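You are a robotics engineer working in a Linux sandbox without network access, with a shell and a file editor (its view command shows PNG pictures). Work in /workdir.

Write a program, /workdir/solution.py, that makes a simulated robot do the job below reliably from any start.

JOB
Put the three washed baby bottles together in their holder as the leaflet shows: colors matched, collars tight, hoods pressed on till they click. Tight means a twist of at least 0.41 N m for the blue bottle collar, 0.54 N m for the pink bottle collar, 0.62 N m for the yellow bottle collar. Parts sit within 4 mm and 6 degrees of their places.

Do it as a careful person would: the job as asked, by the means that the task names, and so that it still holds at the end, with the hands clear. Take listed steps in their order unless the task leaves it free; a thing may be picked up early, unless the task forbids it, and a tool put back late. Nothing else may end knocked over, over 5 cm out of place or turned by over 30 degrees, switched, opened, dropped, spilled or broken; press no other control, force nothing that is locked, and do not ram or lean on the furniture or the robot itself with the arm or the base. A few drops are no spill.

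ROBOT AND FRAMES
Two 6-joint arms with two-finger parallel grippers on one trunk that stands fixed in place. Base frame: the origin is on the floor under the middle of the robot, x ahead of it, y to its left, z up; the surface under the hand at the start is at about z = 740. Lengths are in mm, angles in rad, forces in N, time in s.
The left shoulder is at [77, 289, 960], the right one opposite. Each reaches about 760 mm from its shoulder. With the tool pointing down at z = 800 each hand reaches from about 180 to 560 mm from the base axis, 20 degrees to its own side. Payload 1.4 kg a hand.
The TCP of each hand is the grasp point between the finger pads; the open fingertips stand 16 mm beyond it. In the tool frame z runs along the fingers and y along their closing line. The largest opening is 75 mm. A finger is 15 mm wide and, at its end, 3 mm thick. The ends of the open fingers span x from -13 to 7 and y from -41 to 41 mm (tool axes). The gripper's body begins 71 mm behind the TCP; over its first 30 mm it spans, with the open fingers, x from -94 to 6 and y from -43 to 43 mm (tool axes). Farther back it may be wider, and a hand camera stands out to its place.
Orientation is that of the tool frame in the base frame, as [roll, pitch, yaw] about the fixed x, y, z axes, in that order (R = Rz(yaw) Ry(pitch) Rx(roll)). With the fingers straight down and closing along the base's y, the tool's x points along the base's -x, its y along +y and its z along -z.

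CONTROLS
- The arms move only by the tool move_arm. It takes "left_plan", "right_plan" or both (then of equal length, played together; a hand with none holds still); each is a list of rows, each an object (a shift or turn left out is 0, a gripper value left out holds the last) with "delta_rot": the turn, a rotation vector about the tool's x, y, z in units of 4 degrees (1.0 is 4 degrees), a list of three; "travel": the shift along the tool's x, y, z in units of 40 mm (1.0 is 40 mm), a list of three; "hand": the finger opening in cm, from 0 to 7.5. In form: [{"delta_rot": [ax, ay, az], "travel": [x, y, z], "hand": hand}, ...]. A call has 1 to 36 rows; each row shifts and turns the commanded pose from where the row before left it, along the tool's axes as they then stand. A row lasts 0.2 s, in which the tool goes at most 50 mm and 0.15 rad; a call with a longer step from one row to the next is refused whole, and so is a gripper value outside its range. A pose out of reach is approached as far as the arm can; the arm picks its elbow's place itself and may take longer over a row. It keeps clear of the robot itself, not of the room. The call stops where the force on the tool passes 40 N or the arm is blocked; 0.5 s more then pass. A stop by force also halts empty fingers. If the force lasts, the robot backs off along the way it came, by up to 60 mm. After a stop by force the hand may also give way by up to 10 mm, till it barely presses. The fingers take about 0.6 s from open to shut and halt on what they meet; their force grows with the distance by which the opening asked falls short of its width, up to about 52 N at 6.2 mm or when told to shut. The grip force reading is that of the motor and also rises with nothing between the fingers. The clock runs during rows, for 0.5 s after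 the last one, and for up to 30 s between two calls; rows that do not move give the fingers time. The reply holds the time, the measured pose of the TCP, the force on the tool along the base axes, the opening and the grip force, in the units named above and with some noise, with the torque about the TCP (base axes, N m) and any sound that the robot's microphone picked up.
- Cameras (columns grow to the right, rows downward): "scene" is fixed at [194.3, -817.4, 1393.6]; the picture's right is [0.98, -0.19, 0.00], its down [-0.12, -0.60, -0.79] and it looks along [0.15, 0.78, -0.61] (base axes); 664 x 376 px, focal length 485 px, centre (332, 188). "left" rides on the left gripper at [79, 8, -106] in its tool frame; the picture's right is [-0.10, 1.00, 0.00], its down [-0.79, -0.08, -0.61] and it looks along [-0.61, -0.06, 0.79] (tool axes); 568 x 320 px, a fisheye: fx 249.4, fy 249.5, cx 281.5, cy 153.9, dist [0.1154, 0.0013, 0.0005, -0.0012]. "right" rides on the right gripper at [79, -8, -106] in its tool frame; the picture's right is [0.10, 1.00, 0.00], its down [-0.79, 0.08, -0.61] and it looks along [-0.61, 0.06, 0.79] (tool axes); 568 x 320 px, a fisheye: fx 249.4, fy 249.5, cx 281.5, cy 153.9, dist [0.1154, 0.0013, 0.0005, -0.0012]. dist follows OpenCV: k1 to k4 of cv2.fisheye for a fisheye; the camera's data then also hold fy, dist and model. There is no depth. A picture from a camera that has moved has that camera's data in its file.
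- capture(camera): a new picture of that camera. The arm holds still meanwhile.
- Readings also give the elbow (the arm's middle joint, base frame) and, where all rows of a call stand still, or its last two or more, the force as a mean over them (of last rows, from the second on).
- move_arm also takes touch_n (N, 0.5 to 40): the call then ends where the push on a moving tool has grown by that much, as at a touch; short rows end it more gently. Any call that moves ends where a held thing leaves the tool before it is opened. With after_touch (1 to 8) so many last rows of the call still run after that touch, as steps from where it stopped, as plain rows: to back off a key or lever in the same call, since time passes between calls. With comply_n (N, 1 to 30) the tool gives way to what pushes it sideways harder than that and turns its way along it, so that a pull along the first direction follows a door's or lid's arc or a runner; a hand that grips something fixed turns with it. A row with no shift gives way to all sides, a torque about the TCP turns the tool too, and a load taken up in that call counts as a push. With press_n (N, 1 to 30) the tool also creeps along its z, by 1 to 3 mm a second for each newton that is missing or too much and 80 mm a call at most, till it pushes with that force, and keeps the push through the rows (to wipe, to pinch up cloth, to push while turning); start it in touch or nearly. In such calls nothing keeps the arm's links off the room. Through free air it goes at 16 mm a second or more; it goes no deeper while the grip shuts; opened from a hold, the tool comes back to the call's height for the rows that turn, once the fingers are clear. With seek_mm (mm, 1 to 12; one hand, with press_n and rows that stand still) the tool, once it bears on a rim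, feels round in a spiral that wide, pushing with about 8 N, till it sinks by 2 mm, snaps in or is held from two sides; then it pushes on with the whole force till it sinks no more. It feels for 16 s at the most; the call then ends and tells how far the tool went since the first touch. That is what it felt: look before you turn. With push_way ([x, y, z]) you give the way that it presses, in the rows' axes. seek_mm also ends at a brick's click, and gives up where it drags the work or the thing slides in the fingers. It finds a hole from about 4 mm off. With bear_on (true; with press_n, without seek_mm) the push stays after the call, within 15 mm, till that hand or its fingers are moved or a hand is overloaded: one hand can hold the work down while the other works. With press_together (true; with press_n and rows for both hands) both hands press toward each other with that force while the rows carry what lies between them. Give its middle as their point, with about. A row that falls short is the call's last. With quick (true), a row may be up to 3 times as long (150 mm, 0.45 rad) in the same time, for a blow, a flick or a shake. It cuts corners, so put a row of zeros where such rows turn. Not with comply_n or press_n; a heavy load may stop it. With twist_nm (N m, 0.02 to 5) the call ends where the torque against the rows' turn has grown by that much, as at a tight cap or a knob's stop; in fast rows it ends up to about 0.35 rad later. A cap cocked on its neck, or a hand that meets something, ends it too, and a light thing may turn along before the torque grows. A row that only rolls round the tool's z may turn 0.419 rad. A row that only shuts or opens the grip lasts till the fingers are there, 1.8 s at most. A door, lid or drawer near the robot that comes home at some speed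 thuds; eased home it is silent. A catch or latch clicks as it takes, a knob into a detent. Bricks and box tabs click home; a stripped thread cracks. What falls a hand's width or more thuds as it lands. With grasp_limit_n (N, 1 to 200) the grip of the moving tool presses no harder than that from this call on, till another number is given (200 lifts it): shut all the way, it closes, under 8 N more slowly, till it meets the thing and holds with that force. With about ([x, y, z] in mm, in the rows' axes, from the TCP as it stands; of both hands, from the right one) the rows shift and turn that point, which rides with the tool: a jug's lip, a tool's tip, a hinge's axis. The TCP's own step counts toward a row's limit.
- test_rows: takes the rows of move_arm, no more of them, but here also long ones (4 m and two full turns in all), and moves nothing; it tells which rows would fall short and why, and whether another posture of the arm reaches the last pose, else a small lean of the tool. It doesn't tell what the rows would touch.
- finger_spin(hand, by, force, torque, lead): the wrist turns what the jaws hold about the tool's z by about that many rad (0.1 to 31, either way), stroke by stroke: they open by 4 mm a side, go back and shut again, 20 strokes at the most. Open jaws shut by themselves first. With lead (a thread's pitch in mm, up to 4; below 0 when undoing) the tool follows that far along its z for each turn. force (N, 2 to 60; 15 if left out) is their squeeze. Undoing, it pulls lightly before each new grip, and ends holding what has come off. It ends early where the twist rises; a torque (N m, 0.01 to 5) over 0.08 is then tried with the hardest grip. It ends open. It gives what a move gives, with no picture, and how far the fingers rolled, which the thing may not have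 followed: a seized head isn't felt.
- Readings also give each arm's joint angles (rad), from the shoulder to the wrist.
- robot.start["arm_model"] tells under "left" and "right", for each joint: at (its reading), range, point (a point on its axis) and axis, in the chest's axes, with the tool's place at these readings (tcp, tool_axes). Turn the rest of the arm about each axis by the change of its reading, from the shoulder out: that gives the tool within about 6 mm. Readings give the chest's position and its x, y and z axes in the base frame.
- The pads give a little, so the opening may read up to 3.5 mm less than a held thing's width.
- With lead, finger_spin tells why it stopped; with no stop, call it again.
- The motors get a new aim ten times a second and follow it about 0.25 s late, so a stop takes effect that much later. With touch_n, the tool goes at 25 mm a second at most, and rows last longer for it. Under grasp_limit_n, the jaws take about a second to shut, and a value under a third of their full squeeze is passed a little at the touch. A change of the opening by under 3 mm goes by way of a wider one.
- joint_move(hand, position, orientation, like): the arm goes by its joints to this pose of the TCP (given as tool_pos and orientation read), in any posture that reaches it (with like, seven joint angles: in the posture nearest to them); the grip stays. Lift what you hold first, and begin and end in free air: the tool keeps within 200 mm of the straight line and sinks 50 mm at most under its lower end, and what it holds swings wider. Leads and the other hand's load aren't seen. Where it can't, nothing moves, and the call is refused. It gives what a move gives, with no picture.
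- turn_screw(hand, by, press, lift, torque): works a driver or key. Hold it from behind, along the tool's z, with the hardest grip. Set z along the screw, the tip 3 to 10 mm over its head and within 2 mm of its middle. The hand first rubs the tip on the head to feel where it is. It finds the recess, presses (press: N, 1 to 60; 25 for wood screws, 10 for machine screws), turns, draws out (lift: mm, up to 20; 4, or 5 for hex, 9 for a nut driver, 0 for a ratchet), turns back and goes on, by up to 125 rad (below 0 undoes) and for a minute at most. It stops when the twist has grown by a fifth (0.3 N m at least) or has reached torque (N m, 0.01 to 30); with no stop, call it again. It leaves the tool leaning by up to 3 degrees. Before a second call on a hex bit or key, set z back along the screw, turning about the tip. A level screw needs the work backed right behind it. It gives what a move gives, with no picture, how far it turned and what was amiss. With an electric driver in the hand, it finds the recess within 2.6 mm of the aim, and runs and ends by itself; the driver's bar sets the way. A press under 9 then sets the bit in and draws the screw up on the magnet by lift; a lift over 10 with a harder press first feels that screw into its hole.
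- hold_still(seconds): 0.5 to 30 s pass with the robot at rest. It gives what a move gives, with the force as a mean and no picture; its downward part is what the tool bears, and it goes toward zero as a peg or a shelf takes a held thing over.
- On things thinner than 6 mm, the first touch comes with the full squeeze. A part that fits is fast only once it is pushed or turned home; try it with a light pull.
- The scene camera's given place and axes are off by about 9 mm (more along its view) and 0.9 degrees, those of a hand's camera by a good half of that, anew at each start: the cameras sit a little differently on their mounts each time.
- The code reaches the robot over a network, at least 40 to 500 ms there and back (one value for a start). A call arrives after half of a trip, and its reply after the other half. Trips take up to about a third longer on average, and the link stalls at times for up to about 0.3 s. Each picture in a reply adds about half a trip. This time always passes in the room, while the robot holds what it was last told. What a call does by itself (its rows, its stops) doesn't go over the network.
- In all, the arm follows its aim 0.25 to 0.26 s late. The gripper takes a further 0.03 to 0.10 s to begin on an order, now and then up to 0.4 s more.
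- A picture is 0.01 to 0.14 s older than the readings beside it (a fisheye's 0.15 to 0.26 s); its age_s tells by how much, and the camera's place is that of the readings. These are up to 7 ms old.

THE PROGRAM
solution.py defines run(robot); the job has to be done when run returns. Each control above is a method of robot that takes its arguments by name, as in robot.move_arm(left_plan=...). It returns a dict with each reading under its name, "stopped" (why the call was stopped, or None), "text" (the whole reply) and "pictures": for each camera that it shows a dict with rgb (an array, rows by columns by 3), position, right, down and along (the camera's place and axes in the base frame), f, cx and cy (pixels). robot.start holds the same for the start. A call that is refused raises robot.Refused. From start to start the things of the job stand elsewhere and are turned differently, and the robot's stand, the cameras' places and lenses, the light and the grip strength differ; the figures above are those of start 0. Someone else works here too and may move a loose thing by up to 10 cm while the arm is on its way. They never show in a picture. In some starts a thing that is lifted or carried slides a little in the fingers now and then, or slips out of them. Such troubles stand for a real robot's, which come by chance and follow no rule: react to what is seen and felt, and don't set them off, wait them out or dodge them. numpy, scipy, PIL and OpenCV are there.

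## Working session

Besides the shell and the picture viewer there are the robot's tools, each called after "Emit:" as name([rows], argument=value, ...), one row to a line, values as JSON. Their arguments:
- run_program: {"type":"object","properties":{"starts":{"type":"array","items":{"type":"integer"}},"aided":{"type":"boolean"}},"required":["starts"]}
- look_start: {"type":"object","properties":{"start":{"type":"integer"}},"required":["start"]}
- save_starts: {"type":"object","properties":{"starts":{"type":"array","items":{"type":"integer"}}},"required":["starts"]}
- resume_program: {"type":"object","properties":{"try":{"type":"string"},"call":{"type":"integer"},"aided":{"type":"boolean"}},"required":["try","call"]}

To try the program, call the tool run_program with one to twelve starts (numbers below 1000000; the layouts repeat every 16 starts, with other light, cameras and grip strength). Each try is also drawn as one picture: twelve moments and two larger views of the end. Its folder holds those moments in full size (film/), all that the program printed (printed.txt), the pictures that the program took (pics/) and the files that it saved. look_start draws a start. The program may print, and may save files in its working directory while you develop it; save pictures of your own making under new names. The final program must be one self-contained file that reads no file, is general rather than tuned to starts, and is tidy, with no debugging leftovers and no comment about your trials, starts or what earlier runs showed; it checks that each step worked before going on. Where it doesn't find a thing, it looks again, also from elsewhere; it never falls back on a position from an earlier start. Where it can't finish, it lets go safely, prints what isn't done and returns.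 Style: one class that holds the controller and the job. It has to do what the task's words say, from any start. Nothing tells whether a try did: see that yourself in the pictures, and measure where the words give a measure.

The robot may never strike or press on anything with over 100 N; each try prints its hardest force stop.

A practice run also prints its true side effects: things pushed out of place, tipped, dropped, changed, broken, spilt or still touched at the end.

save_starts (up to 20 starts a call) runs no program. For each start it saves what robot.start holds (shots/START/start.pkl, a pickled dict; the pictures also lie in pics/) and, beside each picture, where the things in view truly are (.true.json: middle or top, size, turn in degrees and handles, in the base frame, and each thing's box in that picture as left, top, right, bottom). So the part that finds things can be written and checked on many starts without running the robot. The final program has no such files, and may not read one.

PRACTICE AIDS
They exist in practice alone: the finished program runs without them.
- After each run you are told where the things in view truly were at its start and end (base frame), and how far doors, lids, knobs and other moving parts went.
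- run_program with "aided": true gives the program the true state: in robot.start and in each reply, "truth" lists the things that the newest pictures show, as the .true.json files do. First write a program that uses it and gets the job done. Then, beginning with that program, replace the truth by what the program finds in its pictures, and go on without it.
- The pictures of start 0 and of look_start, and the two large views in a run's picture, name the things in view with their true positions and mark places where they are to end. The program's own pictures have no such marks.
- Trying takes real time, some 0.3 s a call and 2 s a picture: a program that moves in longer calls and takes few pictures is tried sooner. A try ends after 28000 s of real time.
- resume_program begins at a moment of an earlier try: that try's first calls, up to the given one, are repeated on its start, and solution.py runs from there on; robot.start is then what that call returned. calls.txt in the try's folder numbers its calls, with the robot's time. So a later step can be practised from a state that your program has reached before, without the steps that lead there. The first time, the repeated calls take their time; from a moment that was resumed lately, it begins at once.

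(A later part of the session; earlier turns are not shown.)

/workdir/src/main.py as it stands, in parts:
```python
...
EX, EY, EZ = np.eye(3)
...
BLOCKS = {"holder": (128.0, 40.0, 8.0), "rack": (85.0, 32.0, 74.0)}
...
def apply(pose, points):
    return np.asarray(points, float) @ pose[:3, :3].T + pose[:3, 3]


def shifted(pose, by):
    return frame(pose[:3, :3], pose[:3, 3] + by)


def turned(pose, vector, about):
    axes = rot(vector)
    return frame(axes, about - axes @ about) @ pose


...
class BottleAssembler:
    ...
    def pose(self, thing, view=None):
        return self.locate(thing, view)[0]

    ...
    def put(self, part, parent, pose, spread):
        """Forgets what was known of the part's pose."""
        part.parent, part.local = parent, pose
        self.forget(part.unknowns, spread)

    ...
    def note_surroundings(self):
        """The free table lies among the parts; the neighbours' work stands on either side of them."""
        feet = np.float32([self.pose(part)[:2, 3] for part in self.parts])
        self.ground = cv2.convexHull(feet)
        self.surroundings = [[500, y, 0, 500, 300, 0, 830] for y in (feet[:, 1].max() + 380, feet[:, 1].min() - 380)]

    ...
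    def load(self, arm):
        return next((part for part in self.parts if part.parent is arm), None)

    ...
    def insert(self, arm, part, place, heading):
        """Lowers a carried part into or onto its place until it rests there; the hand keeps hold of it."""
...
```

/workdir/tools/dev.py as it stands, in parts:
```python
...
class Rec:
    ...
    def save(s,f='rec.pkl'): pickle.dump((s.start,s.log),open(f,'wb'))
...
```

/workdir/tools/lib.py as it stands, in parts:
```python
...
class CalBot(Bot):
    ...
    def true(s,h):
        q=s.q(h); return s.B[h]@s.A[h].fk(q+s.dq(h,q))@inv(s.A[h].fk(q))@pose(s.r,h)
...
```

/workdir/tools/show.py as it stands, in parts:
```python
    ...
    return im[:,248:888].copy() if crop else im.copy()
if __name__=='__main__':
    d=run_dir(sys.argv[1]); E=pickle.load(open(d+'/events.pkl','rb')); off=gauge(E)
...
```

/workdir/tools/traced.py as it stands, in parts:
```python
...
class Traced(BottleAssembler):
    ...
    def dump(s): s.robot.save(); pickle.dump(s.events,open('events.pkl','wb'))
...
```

```bash
cd /workdir; cat src/i_job.py
```

```text
    # ---------------------------------------------------------------- mishaps

    def lose(self, part):
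        """Notes that a part, with what is in it or screwed on it, has to be searched for."""
        screwed = self.handle_of(part) is not part
        for rider in self.riders(part)[1:]:
            if rider.kind != "vent" and not (screwed and rider.kind != "hood"):
                self.lose(rider)
        self.put(part, None, self.pose(part), np.ones(6))
        part.seated = part.clicked = False
        self.lost.append(self.riders(part))
        self.parts = [each for each in self.parts if each not in self.lost[-1]]
        self.wanted[part.kind, part.colour] += 1

    def get_clear(self):
        """After a mishap each hand keeps what it carries, lets go of all else, and rises."""
        for arm in self.arms.values():
            load = self.load(arm)
            if load and not self.holds(arm):
                self.lose(load)
            if not arm.parked:
                if not self.load(arm):
                    self.let_go(arm)
                balls = self.balls(arm, self.read(arm, "gripper_width"))
                goal = self.lifted(raised(self.tool(arm), 15), balls, self.obstacles())
                self.move(arm, self.within_reach(arm, goal), step=12)
        self.shaken = False

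    def look_from(self, arm, poses):
        """Pictures from these poses of the hand, each moved as far as need be to be safe and within reach."""
        self.park(self.arms[OTHER[arm.name]])
        views = []
        for pose in poses:
            for _ in range(2):
                pose = self.within_reach(arm, self.lifted(pose, self.balls(arm, 75), self.obstacles()))
            if self.leeway(arm, pose) > 0:
                with suppress(Mishap):
                    self.travel(arm, pose, 75)
                views.append(self.look(arm))
        return views

    def look_around(self, point):
        """Pictures of the neighbourhood of a point from three sides."""
        arm = min((arm for arm in self.arms.values() if not self.load(arm)),
                  key=lambda arm: norm(arm.points[0] - point))
        poses = []
        for swing in (-0.9, 0, 0.9):
            tries = [hand_pose(point, self.bearing(arm, point) + swing, tilt) @ frame(np.eye(3), [45, 0, -170])
                     for tilt in (0.3, 0.45, 0.6, 0.75, 0.9)]
            poses.append(next((pose for pose in tries if self.leeway(arm, pose) > 0.05), tries[-1]))
        return self.look_from(arm, poses)

    def look_everywhere(self):
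        """Pictures of the whole work place, from other poses than those of the first survey."""
        return [view for arm in self.arms.values() if not self.load(arm) for view in self.look_from(arm, [
            self.survey_pose(arm, x - 30, y + 35, z + 15, 0.8 * heading - 0.2, tilt, 0)
            for x, y, z, heading, tilt, _ in SURVEY])]

    def review(self, views, point):
        """Checks the things round a point against the pictures; what is not there any more is lost."""
        marks = [self.on(cup, "bottle") or cup for cup in self.cups.values()]
        if np.mean([self.confirm(views, mark) for mark in marks]) < 0.5:
            self.holder.seated = False
        for part in self.near(point, 170):
            if part not in self.parts or part.kind == "cup" or self.carrier(part) or self.covered(part):
                continue
            if self.holder in self.chain_of(part) and not self.holder.seated:
                continue
            if not self.confirm(views, part):
                for each in self.riders(self.rack)[1:] if part.parent is self.rack else [part]:
                    self.lose(each)
            elif part.parent and part.parent is part.place:
                part.seated = self.sits_right(part)

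    def covered(self, part):
        order = list(HEIGHTS)
        return part.kind != "bottle" and any(self.on(part.parent, kind) for kind in order[order.index(part.kind) + 1:]
                                             if part.parent)

    def find_again(self):
        """Searches for what is lost or in doubt: where it was, and failing that everywhere."""
        suspect = self.doubt or (self.lost[0][0] if self.lost else self.holder)
        if suspect and self.ground is not None:
            point = self.pose(suspect)[:3, 3]
            point[2] = TABLE + (80 if self.holder in self.chain_of(suspect) else 30)
            views = self.look_around(point)
            self.review(views, point)
            self.doubt, count = None, self.wanted.total()
            self.identify(views, point[:2] + [[-230], [230]])
            if self.all_found() or self.wanted.total() < count:
                return
        views = self.look_everywhere()
        if self.ground is not None:
            for part in [each for each in self.parts if each.parent is None]:
                if not self.confirm(views, part):
                    self.lose(part)
        self.identify(views, least=0.5)
        if not self.all_found():
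            raise Unfinished("not found: " + (", ".join(" ".join(each[::-1]) for each in self.wanted) or "the holder"))

    def all_found(self):
        return not self.wanted and self.holder and self.holder.seated

    # ---------------------------------------------------------------- the job

    def find_parts(self):
        views = self.survey()
        self.calibrate(views)
        self.balance(views)
        self.identify(views)
        if not self.all_found():
            self.find_again()
        self.note_surroundings()

    def on(self, parent, kind):
        return next((part for part in self.parts if parent and part.parent is parent and part.kind == kind), None)

    def place_for(self, kind, colour):
        cup = self.cups.get(colour)
        return cup if kind == "bottle" else self.on(cup, "bottle")

    def loose(self, kind):
        return [part for part in self.parts if part.kind == kind and part.parent in (None, self.rack)]

    def left_to_do(self):
        """Kind and colour of each place that is not yet filled as it should be, in the leaflet's order."""
        fitted = {(kind, colour): self.on(self.place_for(kind, colour), kind) for kind in HEIGHTS for colour in COLOURS}
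        return [key for key, part in fitted.items() if not (part and part.seated and (part.tight or key[0] != "collar"))]

    def clear_behind_holder(self):
        """Fetches forward a part that the bottles would put out of the hands' reach."""
        loose, place = [part for part in self.parts if part.parent is None], self.cups["pink"]
        for part in (each for each in loose if each.kind != "bottle" and not each.place):
            sources = self.ways_from(part)
            later = max(self.ways_from(part, self.obstacles_to_come(loose + list(self.cups.values()))).values())[0]
            if later < min(0.45, max(sources.values())[0] - 0.2):
                return self.fetch(part, place, self.free_spot(part, sources, self.ways_to(part, place)))
        self.cleared = True

    def fetch_next(self, kind, colours):
        """Picks up the part of this kind that is easiest to bring to one of these bottles."""
        options = []
        for part in self.loose(kind):
            sources = self.ways_from(part)
            for place in (self.place_for(kind, colour) for colour in colours if part.colour in (colour, "green", "amber")):
                options.append((self.route(sources, self.ways_to(part, place)), part, place))
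        if not options:
            raise Unfinished(f"there is no {kind} left")
        route, part, place = max(options, key=lambda option: option[0].merit)
        if route.ease < 0.15 and kind == "vent":
            spare = [(self.route(self.ways_from(vent), self.ways_to(vent, place)), vent)
                     for vent in self.parts if vent.kind == kind and vent.seated and not self.covered(vent)]
            route, part = max(spare + [(route, part)], key=lambda option: option[0].merit)
        elif route.ease < 0.15:
            detour = self.free_spot(part, self.ways_from(part), self.ways_to(part, place))
            route = detour if detour.ease > route.ease + 0.1 else route
        self.fetch(part, place, route)

    def go_on_with(self, kind, colours):
        """The next move toward having this kind of part fitted on the bottles of these colours."""
        begun = next(filter(None, (self.on(self.place_for(kind, colour), kind) for colour in colours)), None)
        if not begun:
            self.fetch_next(kind, colours)
        elif begun.seated:
            self.tighten(begun)
        elif kind == "hood" and (begun.clicked or self.is_in(begun)):
            self.press_again(begun, self.route(self.ways_from(begun), self.ways_from(begun)))
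        else:
            self.fetch(begun, begun.parent, self.route(self.ways_from(begun), self.ways_to(begun, begun.parent)))

    def check_all(self):
        point = self.pose(self.holder)[:3, 3]
        self.review(self.look_around(point + 110 * EZ), point)
        self.checked = self.all_found() and not self.left_to_do()

    def next_step(self):
        carrying, due = [arm for arm in self.arms.values() if self.load(arm)], self.left_to_do()
        if self.shaken:
            self.get_clear()
        elif self.doubt and self.carrier(self.doubt):
            self.disturb(self.doubt, 5)
            self.doubt = None
        elif self.doubt or not self.all_found():
            self.find_again()
        elif carrying:
            self.park(self.arms[OTHER[carrying[0].name]])
            self.deliver(carrying[0])
        elif not self.cleared:
            self.clear_behind_holder()
        elif due:
            self.go_on_with(due[0][0], [colour for kind, colour in due if kind == due[0][0]])
        else:
            self.check_all()

    def work(self):
        mishaps = 0
        for _ in range(150):
            try:
                self.next_step()
            except Mishap as mishap:
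                print(f"Trying again: {mishap}.")
                self.shaken, mishaps = True, mishaps + 1
            if self.checked or mishaps > MOST_MISHAPS:
                break

    def stand_down(self):
        """Puts down what the hands still hold and takes them clear."""
        for _ in range(3):
            try:
                if self.shaken:
                    self.get_clear()
                for arm in sorted(self.arms.values(), key=lambda arm: bool(self.load(arm))):
                    if self.load(arm):
                        self.set_down(arm, self.load(arm), self.ways_to(self.load(arm), self.load(arm).place))
                    self.park(arm)
                return
            except (Mishap, Unfinished, self.robot.Refused):
                self.shaken = True

    def run(self):
        try:
            self.find_parts()
            self.work()
        except (Mishap, Unfinished, self.robot.Refused) as trouble:
            print(f"Stopped: {trouble}.")
        self.stand_down()
        due = ", ".join(f"{kind} of the {colour} bottle" for kind, colour in self.left_to_do())
        print(f"Not done: {due}." if due else "All three bottles are put together.")
```

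```bash
cd /workdir; cat tools/fake.py; cat tools/traced.py; cat tools/wrapper.py; cat tools/drops.py; cat tools/dropdata.py
```

```text
"""a perfect kinematic robot without pictures: runs the job's logic and checks the paths against the obstacle model"""
from traced import *
class Fake:
    class Refused(Exception): pass
    def __init__(s,a): s.a=a; s.log=[]; s.truth=None; s.r=dict(a.reading); s.cmd={h:a.arms[h].aim.copy() for h in HANDS}; s.rows=0; s.worst={}
    def move_arm(s,**k):
        a=s.a; who=[f.name for f in traceback.extract_stack() if f.filename.endswith('main.py')]; s.rows+=max(len(v) for v in k.values())+2.5
        for h in HANDS:
            arm=a.arms[h]
            for row in k.get(h+'_plan',[]):
                if 'hand' in row:
                    kind=[f.f_locals.get('part').kind for f,_ in traceback.walk_stack(None) if f.f_code.co_name=='close_on']
                    s.r[h+'_gripper_width']=row['hand']*10 or GRASPS[kind[0]][3]
                s.cmd[h]=s.cmd[h]@frame(rot(np.radians(np.array(row.get('delta_rot',[0,0,0]))*4)),np.array(row.get('travel',[0,0,0]))*40)
                q0=a.joints(arm,s.pose(h)); ld=a.loads(arm,q0); q=a.joints(arm,s.cmd[h])+DROOP*ld; q=q0+np.sign(q-q0)*np.maximum(abs(q-q0)-FRICTION-FRICTION_BY_LOAD*abs(ld),0)
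                P=a.chain(arm,q)[0]; s.r[h+'_tool_pos']=P[:3,3]; s.r[h+'_orientation']=Rotation.from_matrix(P[:3,:3]).as_euler('xyz')
                if 'travel' in who:
                    T=a.true_tool(a.posture(arm,q))[0]; g=np.maximum(*a.gaps(T,a.balls(arm,s.r[h+'_gripper_width']),a.obstacles())).min()
                    key=who[who.index('travel')-1]; s.worst[key]=min(s.worst.get(key,(99,))[0],g),
                    s.worst['lee']=min(s.worst.get('lee',(9,))[0],a.leeway(arm,T)),
        if 'twist' in who: s.r['left_moment']=s.r['right_moment']=[0,0,0]; s.k=getattr(s,'k',0)+1; up=[h for h in HANDS if len(a.riders(a.arms[h]))>1][0]; s.r[up+'_moment']=[0,0,[1,2,3,1,0][(s.k-1)%5]]
        s.r['heard']='snap' if 'press_home' in who else None; s.most=max(getattr(s,'most',(0,'')),(max(len(v) for v in k.values())*any(w in who for w in('press_home','run_down'))*('travel' not in who),who[-4])); s.r['stopped']=None; s.log.append(('move_arm',)); return dict(s.r)
    def joint_move(s,hand,position,orientation,like):
        s.cmd[hand]=frame(Rotation.from_euler('xyz',orientation).as_matrix(),position); s.log.append(('joint_move',)); return dict(s.r)
    def pose(s,h): return frame(Rotation.from_euler('xyz',s.r[h+'_orientation']).as_matrix(),s.r[h+'_tool_pos'])
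class Blind(Traced):
    quiet=True
    def height_in(s,p,q): return super().height_in(p,q)-3
    def inspect(s,arm,needed,others=(),unsteady=2):
        s.robot.log.append(('capture',))
        if sys._getframe(1).f_code.co_name=='run_down': s.mean[needed[0].unknowns[2]]-=.9
    def review(s,views,point): pass
    def look(s,arm,*a): s.robot.log.append(('capture',))
for s in map(int,sys.argv[1:]):
    a=pickle.load(open(f'/tmp/world{s}.pkl','rb')); a.__class__=Blind; a.clicks=0
    for p in a.parts+a.stands: p.tried=Counter(); p.clicked=False
    for m in a.arms.values(): m.calls=0
    a.robot=Fake(a); t=time.process_time()
    try: a.work(); a.stand_down()
    except Exception as e: print(s,repr(e),[(f.name,f.lineno) for f in traceback.extract_tb(e.__traceback__)][-3:])
    C=lambda n:[e['what'] for e in a.events if e.get('name')==n and e['tag']=='call']
    print(s,a.left_to_do(),'calls',len(a.robot.log),'sim s %.0f'%(a.robot.rows*.2),'cpu %.0f'%(time.process_time()-t),{k:round(float(v[0]),2) for k,v in a.robot.worst.items()},C('set_down'),'hard',[w for w in C('fetch') if float(w.split()[-1])<.35],len(C('insert')),a.robot.most)
from dev import *
from main import *
import main
main.MOST_MISHAPS=7
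class Traced(BottleAssembler):
    events=None; base_call=0; depth=0; quiet=False
    def n(s): return s.base_call+len(s.robot.log)
    def note(s,tag,**k):
        if s.events is None: s.events=[]
        s.events.append(dict(k,tag=tag,call=s.n(),t=s.reading['time_s']))
    def snap(s): return dict(parts=[(p.kind,p.colour,s.pose(p),getattr(p.parent,'kind',getattr(p.parent,'name',None))) for p in s.parts],tools={h:s.tool(a) for h,a in s.arms.items()})
    def sight(s,view,part):
        m=super().sight(view,part); view.__dict__.setdefault('seen',{})[id(part)]=m; return m
    def look(s,arm,*a):
        v=super().look(arm,*a); s.last=v; v.call=s.n(); v.pic=sum(e[0]=='capture' for e in s.robot.log)-1; return v
    def inspect(s,arm,needed,others=(),unsteady=2):
        n=s.n()
        try: return super().inspect(arm,needed,others,unsteady)
        finally:
          if s.n()>n:
            v=s.last; s.note('inspect',who=sys._getframe(2 if sys._getframe(1).f_code.co_name=='check' else 1).f_code.co_name,hand=arm.name,needed=[s.parts.index(q) for q in needed],seen={i:v.seen[id(p)] for i,p in enumerate(s.parts) if id(p) in getattr(v,'seen',{})},truth=s.robot.truth,pic=v.pic,camera=s.camera(v),openings=v.openings,**s.snap())
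    def move_hands(s,goals,**k):
        try: super().move_hands(goals,**k)
        finally:
          last=lambda h,g:([s.tool(s.arms[h])]+[x for x in g if not np.isscalar(x)])[-1]
          s.note('move',who=(['?']+[f.name for f in traceback.extract_stack() if f.filename.endswith('main.py') and f.name!='move'])[-1],push=max([0]+[x for g in goals.values() for x in g if np.isscalar(x)]),
               **{h:dict(miss=(s.tool(s.arms[h])-last(h,g))[:3,3],lead=s.joints(s.arms[h],s.arms[h].aim)-s.arms[h].q,q=s.arms[h].q,play=s.arms[h].play,load=s.load(s.arms[h]) and (s.load(s.arms[h]).kind,s.load(s.arms[h]).colour,s.pose(s.load(s.arms[h])),h)) for h,g in goals.items()},truth=s.reading.get('truth'))
    def checkpoint(s):
        if s.quiet or s.n()==getattr(s,'saved',0): return
        s.saved=s.n()
        r,e,l=s.robot,s.events,s.__dict__.pop('last',None); n=s.n(); s.robot=s.events=None
        try: pickle.dump(s,open(f'state{n}.pkl','wb'))
        finally: s.robot,s.events=r,e
        s.dump()
    def dump(s): s.robot.save(); pickle.dump(s.events,open('events.pkl','wb'))
def _wrap(name,save):
    def f(s,*a,**k):
        if save: s.checkpoint()
        d=' '.join(f'{x.colour} {x.kind}' if hasattr(x,'kind') else x.name if hasattr(x,'mount') else '%s %.2f take %.2f give %.2f ease %.2f'%(x.hand,x.tilt,x.take,x.give,x.ease) if hasattr(x,'give') else '%.2f'%x if isinstance(x,float) else x if isinstance(x,str) else '' for x in a)
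        s.note('call',name=name,what=d); r=getattr(BottleAssembler,name)(s,*a,**k)
        s.note('done',name=name,result=r if isinstance(r,(float,str,bool)) else None); return r
    setattr(Traced,name,f)
for name in('fetch','insert','press_again','set_down','run_down','tighten','twist','press_home','close_on','find_again','get_clear','check_all','lose','next_step','set_upright','look_everywhere'):
    if hasattr(BottleAssembler,name): _wrap(name,name=='next_step')
def finish(a):
    try: a.work()
    except (Mishap,Unfinished) as e: main.print('Stopped: %s'%e)
    a.stand_down(); main.print(str(a.left_to_do()))
Traced.finish=finish
def go(robot,resume=None,entry='run'):
    R=Rec(robot); t=time.time()
    if resume:
        a=pickle.load(open(resume,'rb')); a.robot=R; a.base_call=int(resume.split('state')[-1][:-4])
    else: a=Traced(R)
    main.print=lambda t:(a.note('say',text=t),print(a.n(),t))
    try: getattr(a,entry)()
    except Exception as e: a.note('crash',text=traceback.format_exc()); print('CRASH',repr(e),[(f.name,f.lineno) for f in traceback.extract_tb(e.__traceback__) if 'main' in f.filename][-3:]); a.checkpoint()
    finally: a.dump(); print('calls',a.n(),'real %.0f cpu %.0f'%(time.time()-t,time.process_time()))
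import sys; sys.path.insert(0,'/workdir/tools')
from traced import go
def run(robot): go(robot)
"""dev only: opens the fingers in the middle of a carry, to practise finding and righting what has fallen"""
from traced import *
class Dropper(Traced):
    drop=None; rng=None
    def send(s,aims):
        who=[f.name for f in traceback.extract_stack()]
        arm=s.arms[next(iter(aims))]
        if s.drop is None or 'travel' not in who or not s.load(arm) or not ('insert' in who or 'tighten' in who and 'twist_tight' not in who): return super().send(aims)
        rows=s.rows_to(arm,aims[arm.name]); k=int(s.drop*(min(len(rows),36)-3)); s.drop=None; w=float(s.read(arm,'gripper_width'))
        rows=rows[:k+2]; rows[k]['hand']=(w+7)/10; rows+=[{'travel':[0,0,0]},{'hand':0}]
        s.take_reading(s.robot.move_arm(**{arm.name+'_plan':rows[-36:] if len(rows)<=36 else rows[:36]}))
        arm.aim=s.read_pose(arm.name); s.start_afresh(arm); s.dropped_at=s.pose(s.load(arm))
        s.note('say',text='DROP %s at %s'%(s.load(arm).kind,np.round(s.dropped_at[:3,3])))
        raise Mishap('the held thing left the tool')
def collect(robot):
    R=Rec(robot); a=Dropper(R); a.quiet=True; rng=np.random.default_rng(int(abs(robot.start['right_tool_pos'][0])*1000+abs(robot.start['left_tool_pos'][1])*10)); main.print=lambda t:None
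    try:
        a.find_parts(); a.cleared=True
        a.fetch_next('bottle',['pink']); a.next_step()
        for n,kind in enumerate(['vent','nipple','hood','collar','bottle','vent','nipple','hood','collar','bottle']):
          try:
            part=a.loose(kind)[rng.integers(len(a.loose(kind)))]; place=a.place_for(kind,part.colour if kind=='bottle' else 'pink')
            route=a.route(a.ways_from(part),a.ways_to(part,place)); a.fetch(part,place,route); arm=a.arms[route.hand]; a.drop=rng.random()
            with suppress(Mishap): a.insert(arm,part,place,route.give)
            heard=a.reading.get('heard'); a.get_clear(); p=a.pose(part)[:3,3]; p[2]=TABLE+30; before=R.truth
            views=a.look_around(p); T=[t for e in R.log[-8:] if e[0]=='capture' for t in e[2].get('truth',[])]
            name={'vent':'bottle vent','nipple':'bottle nipple','bottle':part.colour+' baby bottle'}.get(kind,part.colour+' bottle '+kind)
            known=[apply(a.pose(q),EZ*q.shape.height/2) for q in a.parts if q.kind==kind]+getattr(a,'gone',[])
            T=[t for t in T if t['name']==name and all(norm(np.array(t['centre'])-k)>8 for k in known)]
            t=T[-1] if T else None
            print(kind,np.round(a.dropped_at[:3,3]),t and (t['centre'],t['tilt'],t['foot_top_z'],'moved %.0f'%norm((t['centre']-p)[:2])))
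            r,e=a.robot,a.events; a.robot=a.events=None; a.__dict__.pop('last',None)
            for v in views: v.image=np.uint8(v.image*255+.5); v.grain=None
            pickle.dump((a,views,part,p,t),open(f'drop{n}.pkl','wb')); a.robot,a.events=r,e
            a.lost.clear(); a.wanted=Counter()
            if t: a.gone=getattr(a,'gone',[])+[np.array(t['centre'])]; a.surroundings.append([*t['centre'][:2],0,0,0,40 if kind=='bottle' else 25,t['foot_top_z'][1]])
          except (Mishap,ValueError) as e:
            print(kind,'skipped',e); a.drop=None; a.doubt=None; a.get_clear()
            for arm in a.arms.values():
                if a.load(arm): q=a.load(arm); a.set_down(arm,q,a.ways_to(q,q.place))
    except Exception as e: print('CRASH',traceback.format_exc()[-600:])
    finally: a.dump()
from drops import *
def case(s,n):
    a,views,part,p,t=pickle.load(open(f'/workdir/runs/033_start{s}/drop{n}.pkl','rb'))
    for v in views: v.image=np.float32(v.image)/255; v.grain=a.grain(v.image)
    a.lost=[[q for q in a.lost[-1]]]; a.wanted=Counter([(part.kind,part.colour)])
    return a,views,part,p,t
CASES=[(s,n) for s in (0,1,3,5,10,12) for n in range(10) if os.path.exists(f'/workdir/runs/033_start{s}/drop{n}.pkl')]
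def crop(a,v,c,size=60,out=160,img=None):
    cam=a.camera(v); u=a.project(v,cam,np.array(c,float)); r=size*v.focal[0]/norm(c-cam[:3,3]); k=out/2/r
    return cv2.warpAffine(v.image if img is None else img,np.array([[k,0,out/2-k*u[0]],[0,k,out/2-k*u[1]]]),(out,out))
```

```bash
cd /workdir; cat tools/dev.py; sed -n 1,60p tools/lib.py; ls shots; ls shots/0; ls shots/0/pics; python - <<'E'
import json,glob
f=glob.glob('/workdir/shots/0/**/*scene*.true.json',recursive=True)[0]
d=json.load(open(f))
print(type(d))
for x in (d if isinstance(d,list) else d.get('things',d)): print(x)
E
df -h /workdir /tmp | cat; free -m; ls /tmp/*.pkl | wc -l
```

```text
"""dev harness: recording / replaying robots, traced controller"""
import os; os.environ.setdefault('OMP_NUM_THREADS','1'); os.environ.setdefault('OPENBLAS_NUM_THREADS','1')
import sys; sys.path[:0]=['/workdir/tools','/workdir/src']
import pickle, time, glob, numpy as np, cv2, traceback
cv2.setNumThreads(1)
np.set_printoptions(precision=2,suppress=True,linewidth=190)
class Rec:
    def __init__(s,robot): s.r=robot; s.start=robot.start; s.Refused=robot.Refused; s.log=[]; s.truth=robot.start.get('truth')
    def __getattr__(s,n):
        def f(**k):
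            t=time.time(); r=getattr(s.r,n)(**k); c=dict(r)
            if n=='capture': c['pictures']={h:{a:b for a,b in p.items() if a!='rgb'} for h,p in r['pictures'].items()}
            s.log.append((n,k,c,time.time()-t))
            if n=='capture': s.truth=r.get('truth')
            return r
        return f
    def save(s,f='rec.pkl'): pickle.dump((s.start,s.log),open(f,'wb'))
def picture_files(d): return sorted((f for f in glob.glob(d+'/pics/*.png') if '/000_' not in f),key=lambda f:int(os.path.basename(f).split('_')[0]))
class Replay:
    class Refused(Exception): pass
    class End(BaseException): pass
    def __init__(s,d,i=0): s.start,s.all=pickle.load(open(d+'/rec.pkl','rb')); s.log=s.all[:i]; s.truth=s.start.get('truth'); s.files=picture_files(d)
    def __getattr__(s,n):
        def f(**k):
            while len(s.log)<len(s.all) and s.all[len(s.log)][0]=='hold_still'!=n: s.log.append(s.all[len(s.log)])
            if len(s.log)>=len(s.all): raise s.End('log ended')
            e=s.all[len(s.log)]
            if e[0]!=n: raise s.End('call %d: %s, recorded %s'%(len(s.log),n,e[0]))
            r=e[2]
            if n=='capture':
                s.truth=r.get('truth'); rgb=cv2.imread(s.files[sum(x[0]==n for x in s.log)])[...,::-1]
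                r=dict(r,pictures={h:dict(p,rgb=rgb) for h,p in r['pictures'].items()})
            s.log.append(e); return r
        return f
import numpy as np, pickle, json, cv2, time
from scipy.spatial.transform import Rotation as Rot
np.set_printoptions(precision=2,suppress=True,linewidth=170)
def rv(v): return Rot.from_rotvec(v).as_matrix()
def lg(R): return Rot.from_matrix(R).as_rotvec()
def T(R,p):
    M=np.eye(4); M[:3,:3]=R; M[:3,3]=p; return M
inv=np.linalg.inv
def unit(v): v=np.asarray(v,float); return v/np.linalg.norm(v,axis=-1,keepdims=True)
def pose(r,h): return T(Rot.from_euler('xyz',r[h+'_orientation']).as_matrix(),r[h+'_tool_pos'])
def down(p,yaw=0,tilt=0):
    return T(rv([0,0,yaw])@rv([0,-tilt,0])@np.diag([-1.,1,-1]),p)
def campose(p):
    U,_,V=np.linalg.svd(np.array([p['right'],p['down'],p['along']]).T)
    return T(U@V,p['position'])
J=[0,1,3,4,5,6]
class Arm:
    def __init__(s,start,h):
        m=start['arm_model'][h]; c=np.array(start['chest position'])
        s.at=np.array(m['at'])[J]; s.rng=np.array(m['range'])[J]; s.pt=np.array(m['point'])[J]+c; s.ax=unit(np.array(m['axis'])[J])
        U,_,V=np.linalg.svd(np.array(m['tool_axes']).T); s.M=T(U@V,np.array(m['tcp'])+c)
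    def fk(s,q,full=False):
        A=np.eye(4); P=[];X=[]
        for i in range(6):
            P.append(A[:3,:3]@s.pt[i]+A[:3,3]); X.append(A[:3,:3]@s.ax[i])
            R=rv(s.ax[i]*(q[i]-s.at[i])); A=A@T(R,s.pt[i]-R@s.pt[i])
        return (A@s.M,np.array(P),np.array(X)) if full else A@s.M
    def ik(s,G,q=None):
        q=np.array(s.at if q is None else q,float)
        for it in range(40):
            M,P,X=s.fk(q,True)
            e=np.r_[G[:3,3]-M[:3,3],200*lg(G[:3,:3]@M[:3,:3].T)]
            if np.linalg.norm(e)<.05: return q
            Jm=np.vstack([np.cross(X,M[:3,3]-P).T,200*X.T])
            d=np.linalg.solve(Jm.T@Jm+10*np.eye(6),Jm.T@e); d*=min(1,.4/abs(d).max())
            q=np.clip(q+d,s.rng[:,0]+.05,s.rng[:,1]-.05)
        return None
def project(pic,C,P):
    X=(np.asarray(P,float)-C[:3,3])@C[:3,:3]
    if 'dist' in pic:
        r=np.hypot(X[...,0],X[...,1])+1e-9; t=np.arctan2(r,X[...,2]); k=pic['dist']; t2=t*t
        d=t*(1+t2*(k[0]+t2*(k[1]+t2*(k[2]+t2*k[3]))))/r
        return np.stack([pic['cx']+pic['f']*d*X[...,0],pic['cy']+pic['fy']*d*X[...,1]],-1)
    return np.stack([pic['cx']+pic['f']*X[...,0]/X[...,2],pic['cy']+pic['f']*X[...,1]/X[...,2]],-1)
def rays(pic,uv):
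    uv=np.asarray(uv,float); x=(uv[...,0]-pic['cx'])/pic['f']; y=(uv[...,1]-pic['cy'])/pic.get('fy',pic['f'])
    if 'dist' not in pic: return unit(np.stack([x,y,np.ones_like(x)],-1))
    d=np.hypot(x,y)+1e-9; k=pic['dist']; t=d.copy()
    for _ in range(8):
        t2=t*t; t=t-(t*(1+t2*(k[0]+t2*(k[1]+t2*(k[2]+t2*k[3]))))-d)/(1+t2*(3*k[0]+t2*(5*k[1]+t2*(7*k[2]+9*t2*k[3]))))
    return np.stack([np.sin(t)*x/d,np.sin(t)*y/d,np.cos(t)],-1)
class Bot:
    def __init__(s,robot):
        s.robot=robot; s.r=robot.start; s.log=[('start',{},robot.start)]
        s.cmd={h:pose(s.r,h) for h in('left','right')}; s.shots=[]
    def call(s,name,**k):
        r=getattr(s.robot,name)(**k); s.log.append((name,k,r))
        if 'left_tool_pos' in r: s.r=r
        return r
    def rows(s,A,B,step=40,turn=.13,n=1):
0
1
10
11
12
13
14
15
2
3
4
5
6
7
8
9
pics
start.pkl
000_left.json
000_left.png
000_left.true.json
000_right.json
000_right.png
000_right.true.json
000_scene.json
000_scene.png
000_scene.true.json
<class 'dict'>
{'name': 'bottle holder', 'centre': [501.0, -95.0, 758.0], 'size': [256.0, 80.0, 36.0], 'yaw': -89.0, 'tilt': 0, 'foot_top_z': [740.0, 776.0], 'box': [377, 165, 448, 250]}
{'name': 'blue baby bottle', 'centre': [439.0, 88.0, 792.0], 'size': [52.0, 52.0, 105.0], 'yaw': -38.0, 'tilt': 0, 'foot_top_z': [740.0, 845.0]}
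{'name': 'bottle vent', 'centre': [370.0, -307.0, 789.0], 'size': [34.0, 34.0, 75.0], 'yaw': -80.0, 'tilt': 0, 'foot_top_z': [752.0, 827.0], 'box': [369, 262, 391, 298]}
{'name': 'bottle nipple', 'centre': [220.0, 149.0, 758.0], 'size': [34.0, 34.0, 37.0], 'yaw': 20.0, 'tilt': 0, 'foot_top_z': [740.0, 777.0], 'box': [256, 148, 271, 166]}
{'name': 'pink baby bottle', 'centre': [583.0, 171.0, 792.0], 'size': [52.0, 52.0, 105.0], 'yaw': -73.0, 'tilt': 0, 'foot_top_z': [740.0, 845.0], 'box': [398, 99, 422, 145]}
{'name': 'bottle vent', 'centre': [427.0, -298.0, 789.0], 'size': [34.0, 34.0, 75.0], 'yaw': -80.0, 'tilt': 0, 'foot_top_z': [752.0, 827.0], 'box': [401, 252, 423, 288]}
{'name': 'bottle nipple', 'centre': [597.0, -29.0, 758.0], 'size': [34.0, 34.0, 37.0], 'yaw': 174.0, 'tilt': 0, 'foot_top_z': [740.0, 777.0], 'box': [435, 172, 451, 192]}
{'name': 'yellow baby bottle', 'centre': [342.0, -176.0, 792.0], 'size': [52.0, 52.0, 105.0], 'yaw': 7.0, 'tilt': 0, 'foot_top_z': [740.0, 845.0], 'box': [330, 200, 359, 259]}
{'name': 'bottle vent', 'centre': [484.0, -288.0, 789.0], 'size': [34.0, 34.0, 75.0], 'yaw': -80.0, 'tilt': 0, 'foot_top_z': [752.0, 827.0], 'box': [433, 243, 454, 279]}
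{'name': 'bottle nipple', 'centre': [363.0, -389.0, 758.0], 'size': [34.0, 34.0, 37.0], 'yaw': 122.0, 'tilt': 0, 'foot_top_z': [740.0, 777.0], 'box': [376, 327, 399, 353]}
{'name': 'blue bottle collar', 'centre': [268.0, -185.0, 750.0], 'size': [49.0, 49.0, 20.0], 'yaw': -93.0, 'tilt': 0, 'foot_top_z': [740.0, 760.0], 'box': [292, 243, 319, 269]}
{'name': 'blue bottle hood', 'centre': [257.0, -358.0, 764.0], 'size': [48.0, 48.0, 48.0], 'yaw': -27.0, 'tilt': 0, 'foot_top_z': [740.0, 788.0], 'box': [299, 311, 332, 352]}
{'name': 'pink bottle collar', 'centre': [308.0, 111.0, 750.0], 'size': [49.0, 49.0, 20.0], 'yaw': -109.0, 'tilt': 0, 'foot_top_z': [740.0, 760.0], 'box': [292, 154, 314, 172]}
{'name': 'pink bottle hood', 'centre': [414.0, -114.0, 764.0], 'size': [48.0, 48.0, 48.0], 'yaw': 4.0, 'tilt': 0, 'foot_top_z': [740.0, 788.0], 'box': [360, 200, 385, 231]}
{'name': 'yellow bottle collar', 'centre': [317.0, -15.0, 750.0], 'size': [49.0, 49.0, 20.0], 'yaw': -86.0, 'tilt': 0, 'foot_top_z': [740.0, 760.0], 'box': [304, 185, 328, 206]}
{'name': 'yellow bottle hood', 'centre': [398.0, -20.0, 764.0], 'size': [48.0, 48.0, 48.0], 'yaw': -25.0, 'tilt': 0, 'foot_top_z': [740.0, 788.0], 'box': [342, 178, 366, 203]}
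Filesystem      Size  Used Avail Use% Mounted on
/dev/vda        252G  8.2G   73G  11% /
/dev/vda        252G  8.2G   73G  11% /
               total        used        free      shared  buff/cache   available
Mem:            3984         389        3408          13         438        3595
Swap:              0           0           0
51
```

```bash
cd /workdir; cat tools/world.py; cat tools/plot.py | head -40; ls /tmp/world*.pkl; python - <<'E'
import json,glob,numpy as np
for s in range(16):
    things={}
    for f in glob.glob(f'/workdir/shots/{s}/pics/*.true.json'):
        d=json.load(open(f))
        for x in d['things'] if 'things' in d else d: things[(x['name'],tuple(x['centre']))]=x
    H=[x for x in things.values() if x['name']=='bottle holder'][0]
    R=[x for x in things.values() if 'drying' in x['name']]
    V=np.array([x['centre'] for x in things.values() if x['name']=='bottle vent'])
    P=np.array([x['centre'] for x in things.values() if any(k in x['name'] for k in('baby bottle','nipple','collar','hood'))])
    print(s,'holder',H['centre'][:2],H['yaw'],'rack',V.mean(0).round()[:2], [x['yaw'] for x in things.values() if x['name']=='bottle vent'][:1],len(P),'x',P[:,0].min(),P[:,0].max(),'y',P[:,1].min(),P[:,1].max(), sorted(set(x['name'] for x in things.values() if 'bottle' not in x['name'])))
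E
```

```text
"""recorded surveys -> /tmp/worldS.pkl (and /tmp/fitS.pkl with the views)"""
from dev import *
from main import *
from fit import things
for s in map(int,sys.argv[1:]):
    R=Replay(glob.glob(f'/workdir/runs/02[01]_start{s}')[0]); a=BottleAssembler(R); V=a.survey(); t=time.process_time(); a.calibrate(V); a.robot=None; t1=time.process_time()
    a.balance(V); ms=[]; ad=a.adopt; a.adopt=lambda f:(ms.append(f.merit),ad(f)); a.identify(V); del a.adopt; miss=dict(a.wanted)
    if miss: a.identify(V,least=.5)
    a.note_surroundings(); TH=things(s); P=[q for q in a.parts]
    A=np.array([a.pose(q)[:3,3] for q in P]); B=np.array([min((p for k,p,nm in TH if k==q.kind and (q.colour not in COLOURS or k=='cup' or q.colour in nm)),key=lambda p:norm(p-x)) for q,x in zip(P,A)]); E=A-B
    print(s,'cpu %.0f %.0f'%(t1-t,time.process_time()-t1),miss,bool(a.all_found()),'min merit %.2f'%min(ms),'gauge',E.mean(0),'max',abs(E-E.mean(0)).max(0),flush=True)
    pickle.dump(a,open(f'/tmp/world{s}.pkl','wb')); pickle.dump((a,V),open(f'/tmp/fit{s}.pkl','wb'))
import numpy as np, cv2
def scatter(x,y,c=None,title='',xr=None,yr=None,W=420,H=300):
    im=np.full((H,W,3),255,np.uint8); x=np.array(x,float); y=np.array(y,float)
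    xr=xr or (x.min()-1e-9,x.max()+1e-9); yr=yr or (y.min()-1e-9,y.max()+1e-9)
    X=lambda v:int(35+(v-xr[0])/(xr[1]-xr[0])*(W-45)); Y=lambda v:int(H-20-(v-yr[0])/(yr[1]-yr[0])*(H-40))
    for v in np.linspace(*yr,7): cv2.line(im,(35,Y(v)),(W-10,Y(v)),(225,225,225),1); cv2.putText(im,'%.3g'%v,(0,Y(v)+4),0,.35,(0,0,0))
    for v in np.linspace(*xr,5): cv2.line(im,(X(v),20),(X(v),H-20),(225,225,225),1); cv2.putText(im,'%.3g'%v,(X(v)-10,H-5),0,.35,(0,0,0))
    P=[(0,0,220),(220,0,0),(0,160,0),(0,160,220),(200,0,200),(160,160,0),(0,0,0),(120,120,120)]
    for i in range(len(x)): cv2.circle(im,(X(x[i]),Y(y[i])),2,P[int(c[i])%8 if c is not None else 6],-1)
    cv2.putText(im,title,(40,14),0,.45,(0,0,0)); return im
def save(ims,cols,f='/workdir/view/a.png'):
    ims=ims+[ims[0]*0+255]*(-len(ims)%cols); cv2.imwrite(f,np.vstack([np.hstack(ims[i:i+cols]) for i in range(0,len(ims),cols)]))
/tmp/world0.pkl
/tmp/world1.pkl
/tmp/world10.pkl
/tmp/world11.pkl
/tmp/world12.pkl
/tmp/world13.pkl
/tmp/world14.pkl
/tmp/world15.pkl
/tmp/world2.pkl
/tmp/world3.pkl
/tmp/world4.pkl
/tmp/world5.pkl
/tmp/world6.pkl
/tmp/world7.pkl
/tmp/world8.pkl
/tmp/world9.pkl
0 holder [501.0, -95.0] -89.0 rack [ 427. -298.] [-80.0] 12 x 220.0 597.0 y -389.0 171.0 []
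1 holder [515.0, 48.0] -92.0 rack [ 560. -140.] [-97.0] 12 x 321.0 630.0 y -209.0 322.0 []
2 holder [627.0, -174.0] -90.0 rack [ 629. -408.] [-84.0] 12 x 375.0 649.0 y -424.0 114.0 []
3 holder [468.0, -93.0] -92.0 rack [ 472. -320.] [-68.0] 12 x 243.0 589.0 y -332.0 215.0 []
4 holder [462.0, 209.0] -98.0 rack [ 456. -105.] [-87.0] 12 x 243.0 641.0 y -54.0 351.0 []
5 holder [557.0, -4.0] -85.0 rack [ 528. -250.] [-88.0] 12 x 277.0 634.0 y -238.0 276.0 []
6 holder [612.0, 44.0] -85.0 rack [ 566. -313.] [-92.0] 12 x 326.0 751.0 y -185.0 218.0 []
7 holder [503.0, -38.0] 99.0 rack [ 498. -252.] [-92.0] 12 x 259.0 499.0 y -225.0 317.0 []
8 holder [600.0, -86.0] -90.0 rack [ 591. -363.] [-90.0] 12 x 361.0 680.0 y -313.0 176.0 []
9 holder [558.0, 81.0] -56.0 rack [ 589. -204.] [-94.0] 12 x 352.0 720.0 y -216.0 320.0 []
10 holder [536.0, -20.0] -86.0 rack [ 554. -221.] [-76.0] 12 x 286.0 627.0 y -205.0 243.0 []
11 holder [588.0, 72.0] -100.0 rack [ 574. -155.] [-100.0] 12 x 304.0 610.0 y -227.0 317.0 []
12 holder [530.0, -72.0] -89.0 rack [ 554. -295.] [-100.0] 12 x 256.0 623.0 y -274.0 219.0 []
13 holder [514.0, 50.0] -89.0 rack [ 492. -208.] [-85.0] 12 x 249.0 634.0 y -199.0 324.0 []
14 holder [550.0, 14.0] -90.0 rack [ 518. -216.] [-116.0] 12 x 307.0 634.0 y -233.0 257.0 []
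15 holder [625.0, 20.0] -80.0 rack [ 539. -172.] [-93.0] 12 x 351.0 596.0 y -205.0 276.0 []
```

```bash
cd /workdir; cat > /tmp/lay.py <<'E'
import sys; sys.path.insert(0,'/workdir/tools')
from dev import *
from main import *
COL={'blue':(220,80,0),'pink':(180,80,255),'yellow':(0,200,220),'amber':(0,120,220),'green':(60,160,0),None:(0,0,0)}
def drawing(a,title=''):
    im=np.full((330,440,3),255,np.uint8); X=lambda p:(int(220-p[1]*.4),int(330-p[0]*.4))
    for arm in a.arms.values(): cv2.circle(im,X(arm.points[0]),5,(0,0,0),-1)
    for x in (200,400,600): cv2.line(im,X((x,-550)),X((x,550)),(230,230,230))
    cv2.line(im,X((0,0)),X((800,0)),(230,230,230))
    for p in a.parts:
        P=a.pose(p)[:3,3]; cv2.circle(im,X(P),int(p.shape.radius*.4),COL[p.colour],-1 if p.kind=='bottle' else 1)
        cv2.putText(im,p.kind[0],(X(P)[0]-3,X(P)[1]+3),0,.33,(0,0,0))
    for p in a.stands:
        l,w,_=BLOCKS[p.kind]; cv2.polylines(im,[np.array([X(q) for q in apply(a.pose(p),[[l,w,0],[l,-w,0],[-l,-w,0],[-l,w,0]])])],True,(0,0,0))
    cv2.putText(im,title,(5,15),0,.5,(0,0,0)); return im
if __name__=='__main__':
  import plot
  plot.save([drawing(pickle.load(open(f'/tmp/world{s}.pkl','rb')),str(s)) for s in range(16)],4)
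E
export PYTHONWARNINGS=ignore; python /tmp/lay.py; cp /tmp/lay.py tools/lay.py; time python tools/fake.py 0 6
```

```text
0 [] calls 441 sim s 816 cpu 46 {'park': 9.45, 'lee': 0.03, 'reach_for': 5.05, 'insert': 5.84, 'tighten': 8.39, 'twist_tight': 39.93, 'look_from': 81.34} [] hard [] 18 (24, 'run_down')
6 [] calls 481 sim s 882 cpu 47 {'park': 12.62, 'lee': 0.03, 'reach_for': 4.52, 'insert': 3.42, 'tighten': 14.12, 'twist_tight': 40.26, 'set_down': 30.94, 'look_from': 8.78} ['right blue hood '] hard ['amber nipple yellow bottle left 0.94 take -0.16 give -0.15 ease 0.18'] 19 (26, 'run_down')
real	1m33.170s
user	1m32.981s
sys	0m0.143s
```

View /workdir/view/a.png

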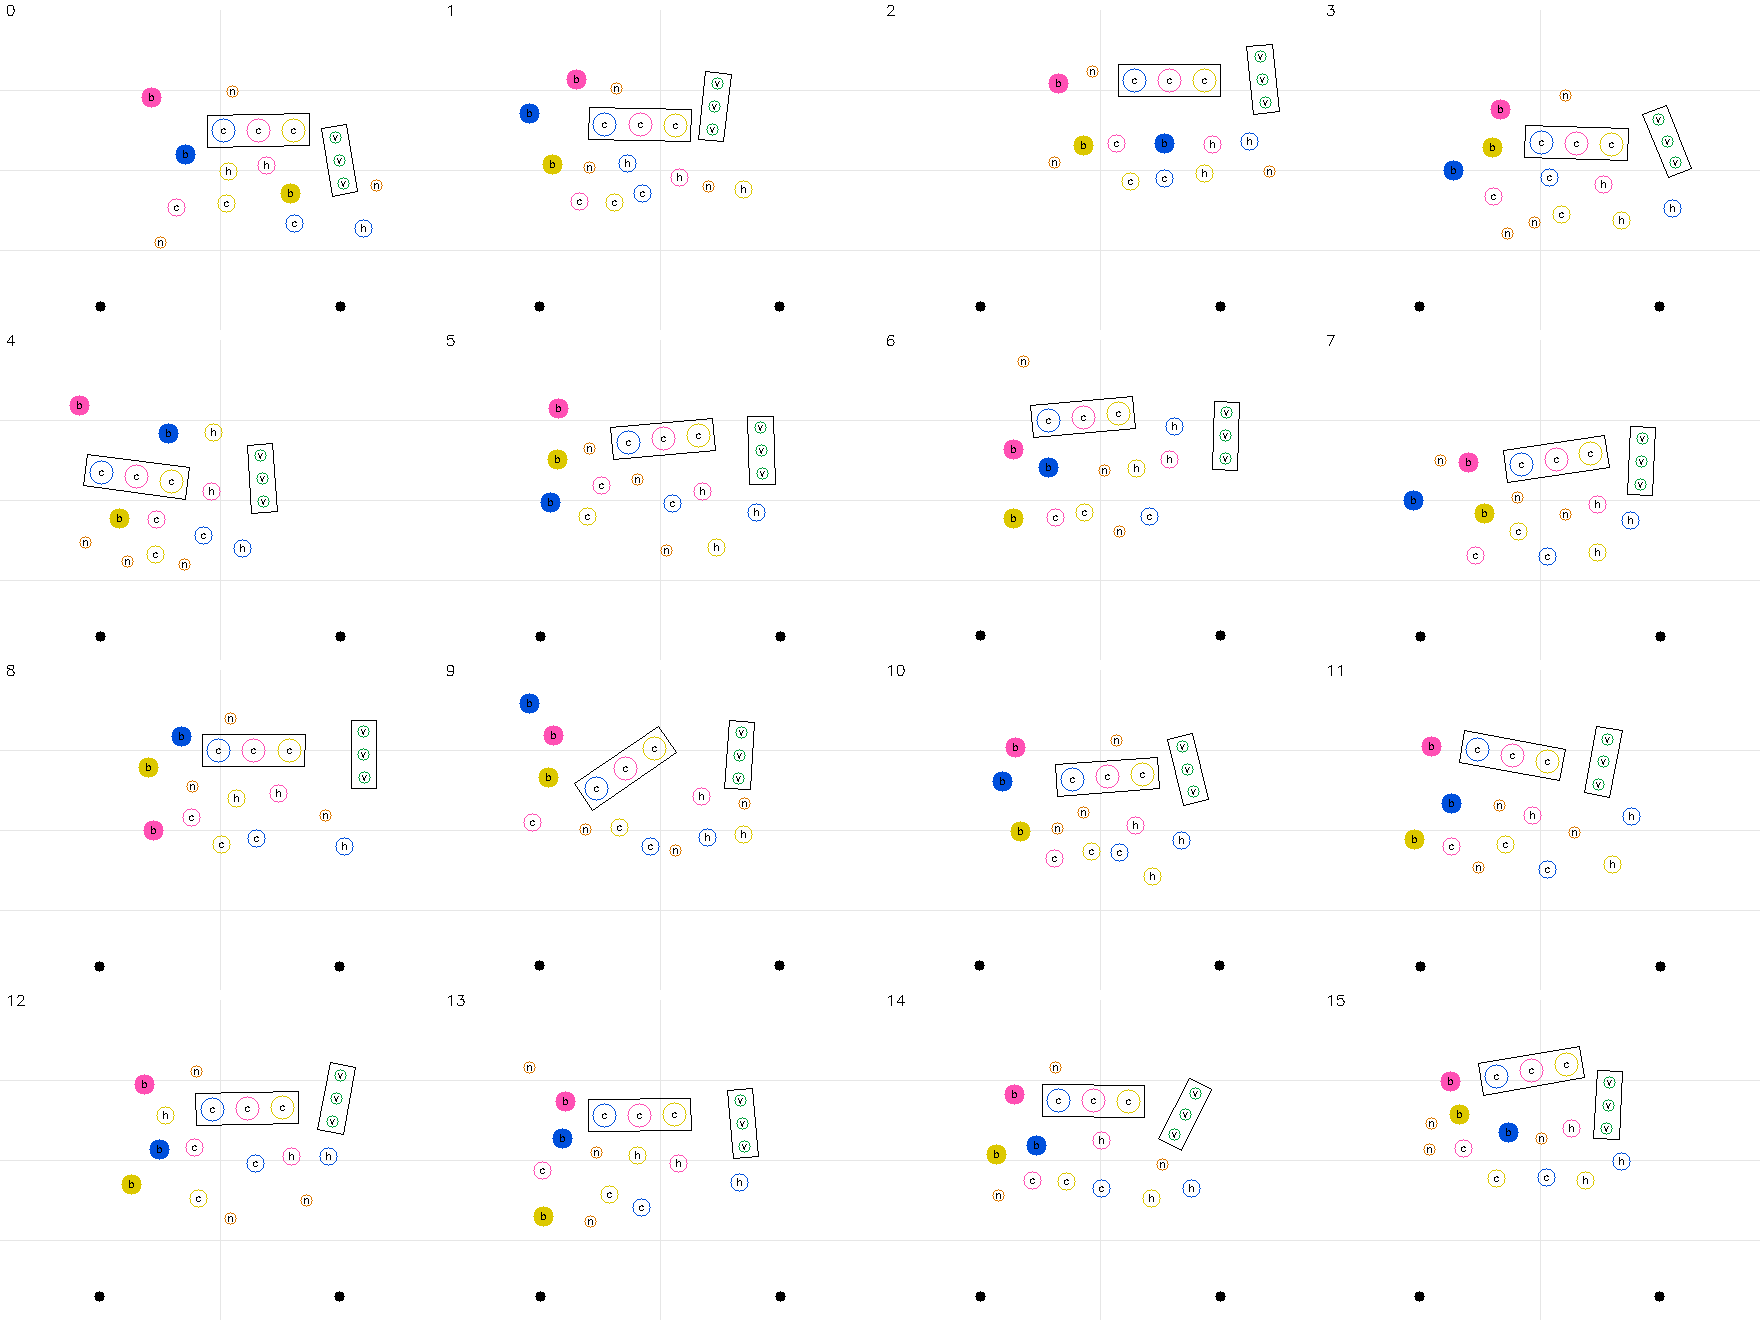

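```bash
cd /workdir; cat > tools/synth.py <<'E'
"""new layouts mixed from the 16 recorded ones -> /tmp/worldN.pkl, N>=100"""
from dev import *
from main import *
W=[pickle.load(open(f'/tmp/world{s}.pkl','rb')) for s in range(16)]
def loose(a): return sorted((p for p in a.parts if p.parent is None),key=lambda p:(p.kind,p.colour,a.pose(p)[1,3]))+[a.holder,a.rack]
def centre(a): return np.mean([a.pose(p)[:3,3] for p in loose(a)],0)*[1,1,0]
def rim(p,P):
    if p.shape: return apply(P,[[0,0,0]])[:,:2],p.shape.radius
    l,w,_=BLOCKS[p.kind]; return apply(P,[[x,y,0] for x in np.linspace(-l,l,27) for y in np.linspace(-w,w,7)])[:,:2],0
def gap(p,P,q,Q):
    (A,r),(B,s)=rim(p,P),rim(q,Q); return norm(A[:,None]-B[None],axis=2).min()-r-s
C=np.array([centre(a) for a in W]); L=[[shifted(a.pose(p),-c) for p in loose(a)] for a,c in zip(W,C)]
if len(sys.argv)<2:
    print(C[:,:2].T)
    for a in W: 
        T=loose(a); print(np.sort([gap(p,a.pose(p),q,a.pose(q)) for p,q in combinations(T,2)])[:8].round(), 'blocks', np.sort([gap(p,a.pose(p),q,a.pose(q)) for p,q in combinations(T,2) if not q.shape])[:4].round())
else:
  for n in range(int(sys.argv[1]),int(sys.argv[2])):
    rng=np.random.default_rng(n); a=pickle.load(open(f'/tmp/world{n%16}.pkl','rb')); T=loose(a)
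    while True:
        c=np.array([rng.uniform(C[:,0].min()-8,C[:,0].max()+8),rng.uniform(C[:,1].min()-8,C[:,1].max()+8),0]); done=[]
        for i in [12,13]+list(rng.permutation(12)):
            for _ in range(200):
                P=L[rng.integers(16)][i]; P=shifted(turned(P,rng.normal()*.05*EZ,P[:3,3]),c+rng.normal(size=3)*[10,10,0])
                if all(gap(T[i],P,q,Q)>(20 if not T[i].shape else 19) for q,Q in done): done.append((T[i],P)); break
            else: break
        if len(done)==14: break
    for p,P in done: a.put(p,None,P,[.5,.5,.1,.001,.001,.001])
    a.note_surroundings(); pickle.dump(a,open(f'/tmp/world{n}.pkl','wb'))
E
export PYTHONWARNINGS=ignore; python tools/synth.py
```

```text
[[ 386.15  439.28  485.72  384.63  389.11  436.84  480.23  383.78  492.86  476.77  440.66  426.95  433.23  405.26  422.54  462.49]
 [ -84.25   76.08 -148.98  -42.9   130.75   38.59   -0.53   18.91  -53.54   50.49   13.4    55.82  -18.93  110.47   38.03   56.23]]
[23. 24. 28. 31. 31. 32. 38. 40.] blocks [23. 28. 31. 32.]
[19. 26. 33. 33. 34. 35. 37. 46.] blocks [19. 33. 33. 51.]
[26. 33. 35. 36. 40. 43. 44. 46.] blocks [44. 46. 69. 93.]
[23. 28. 35. 39. 44. 46. 48. 48.] blocks [23. 35. 46. 48.]
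[31. 34. 34. 38. 38. 41. 42. 45.] blocks [34. 38. 42. 52.]
[31. 36. 38. 40. 43. 46. 46. 47.] blocks [38. 40. 46. 46.]
[24. 32. 34. 37. 39. 41. 44. 50.] blocks [32. 50. 72. 73.]
[22. 27. 38. 42. 43. 45. 46. 47.] blocks [22. 38. 49. 53.]
[23. 28. 35. 38. 39. 42. 49. 51.] blocks [23. 28. 39. 42.]
[17. 22. 34. 36. 38. 39. 40. 41.] blocks [17. 34. 38. 40.]
[21. 28. 30. 33. 34. 35. 39. 42.] blocks [28. 33. 35. 62.]
[43. 44. 45. 46. 48. 49. 50. 57.] blocks [48. 49. 66. 72.]
[29. 34. 36. 37. 39. 42. 43. 45.] blocks [29. 36. 37. 50.]
[31. 35. 35. 36. 37. 39. 40. 41.] blocks [31. 35. 35. 36.]
[27. 34. 35. 36. 36. 40. 43. 46.] blocks [27. 35. 36. 43.]
[29. 30. 30. 31. 31. 33. 35. 38.] blocks [29. 30. 31. 49.]
```

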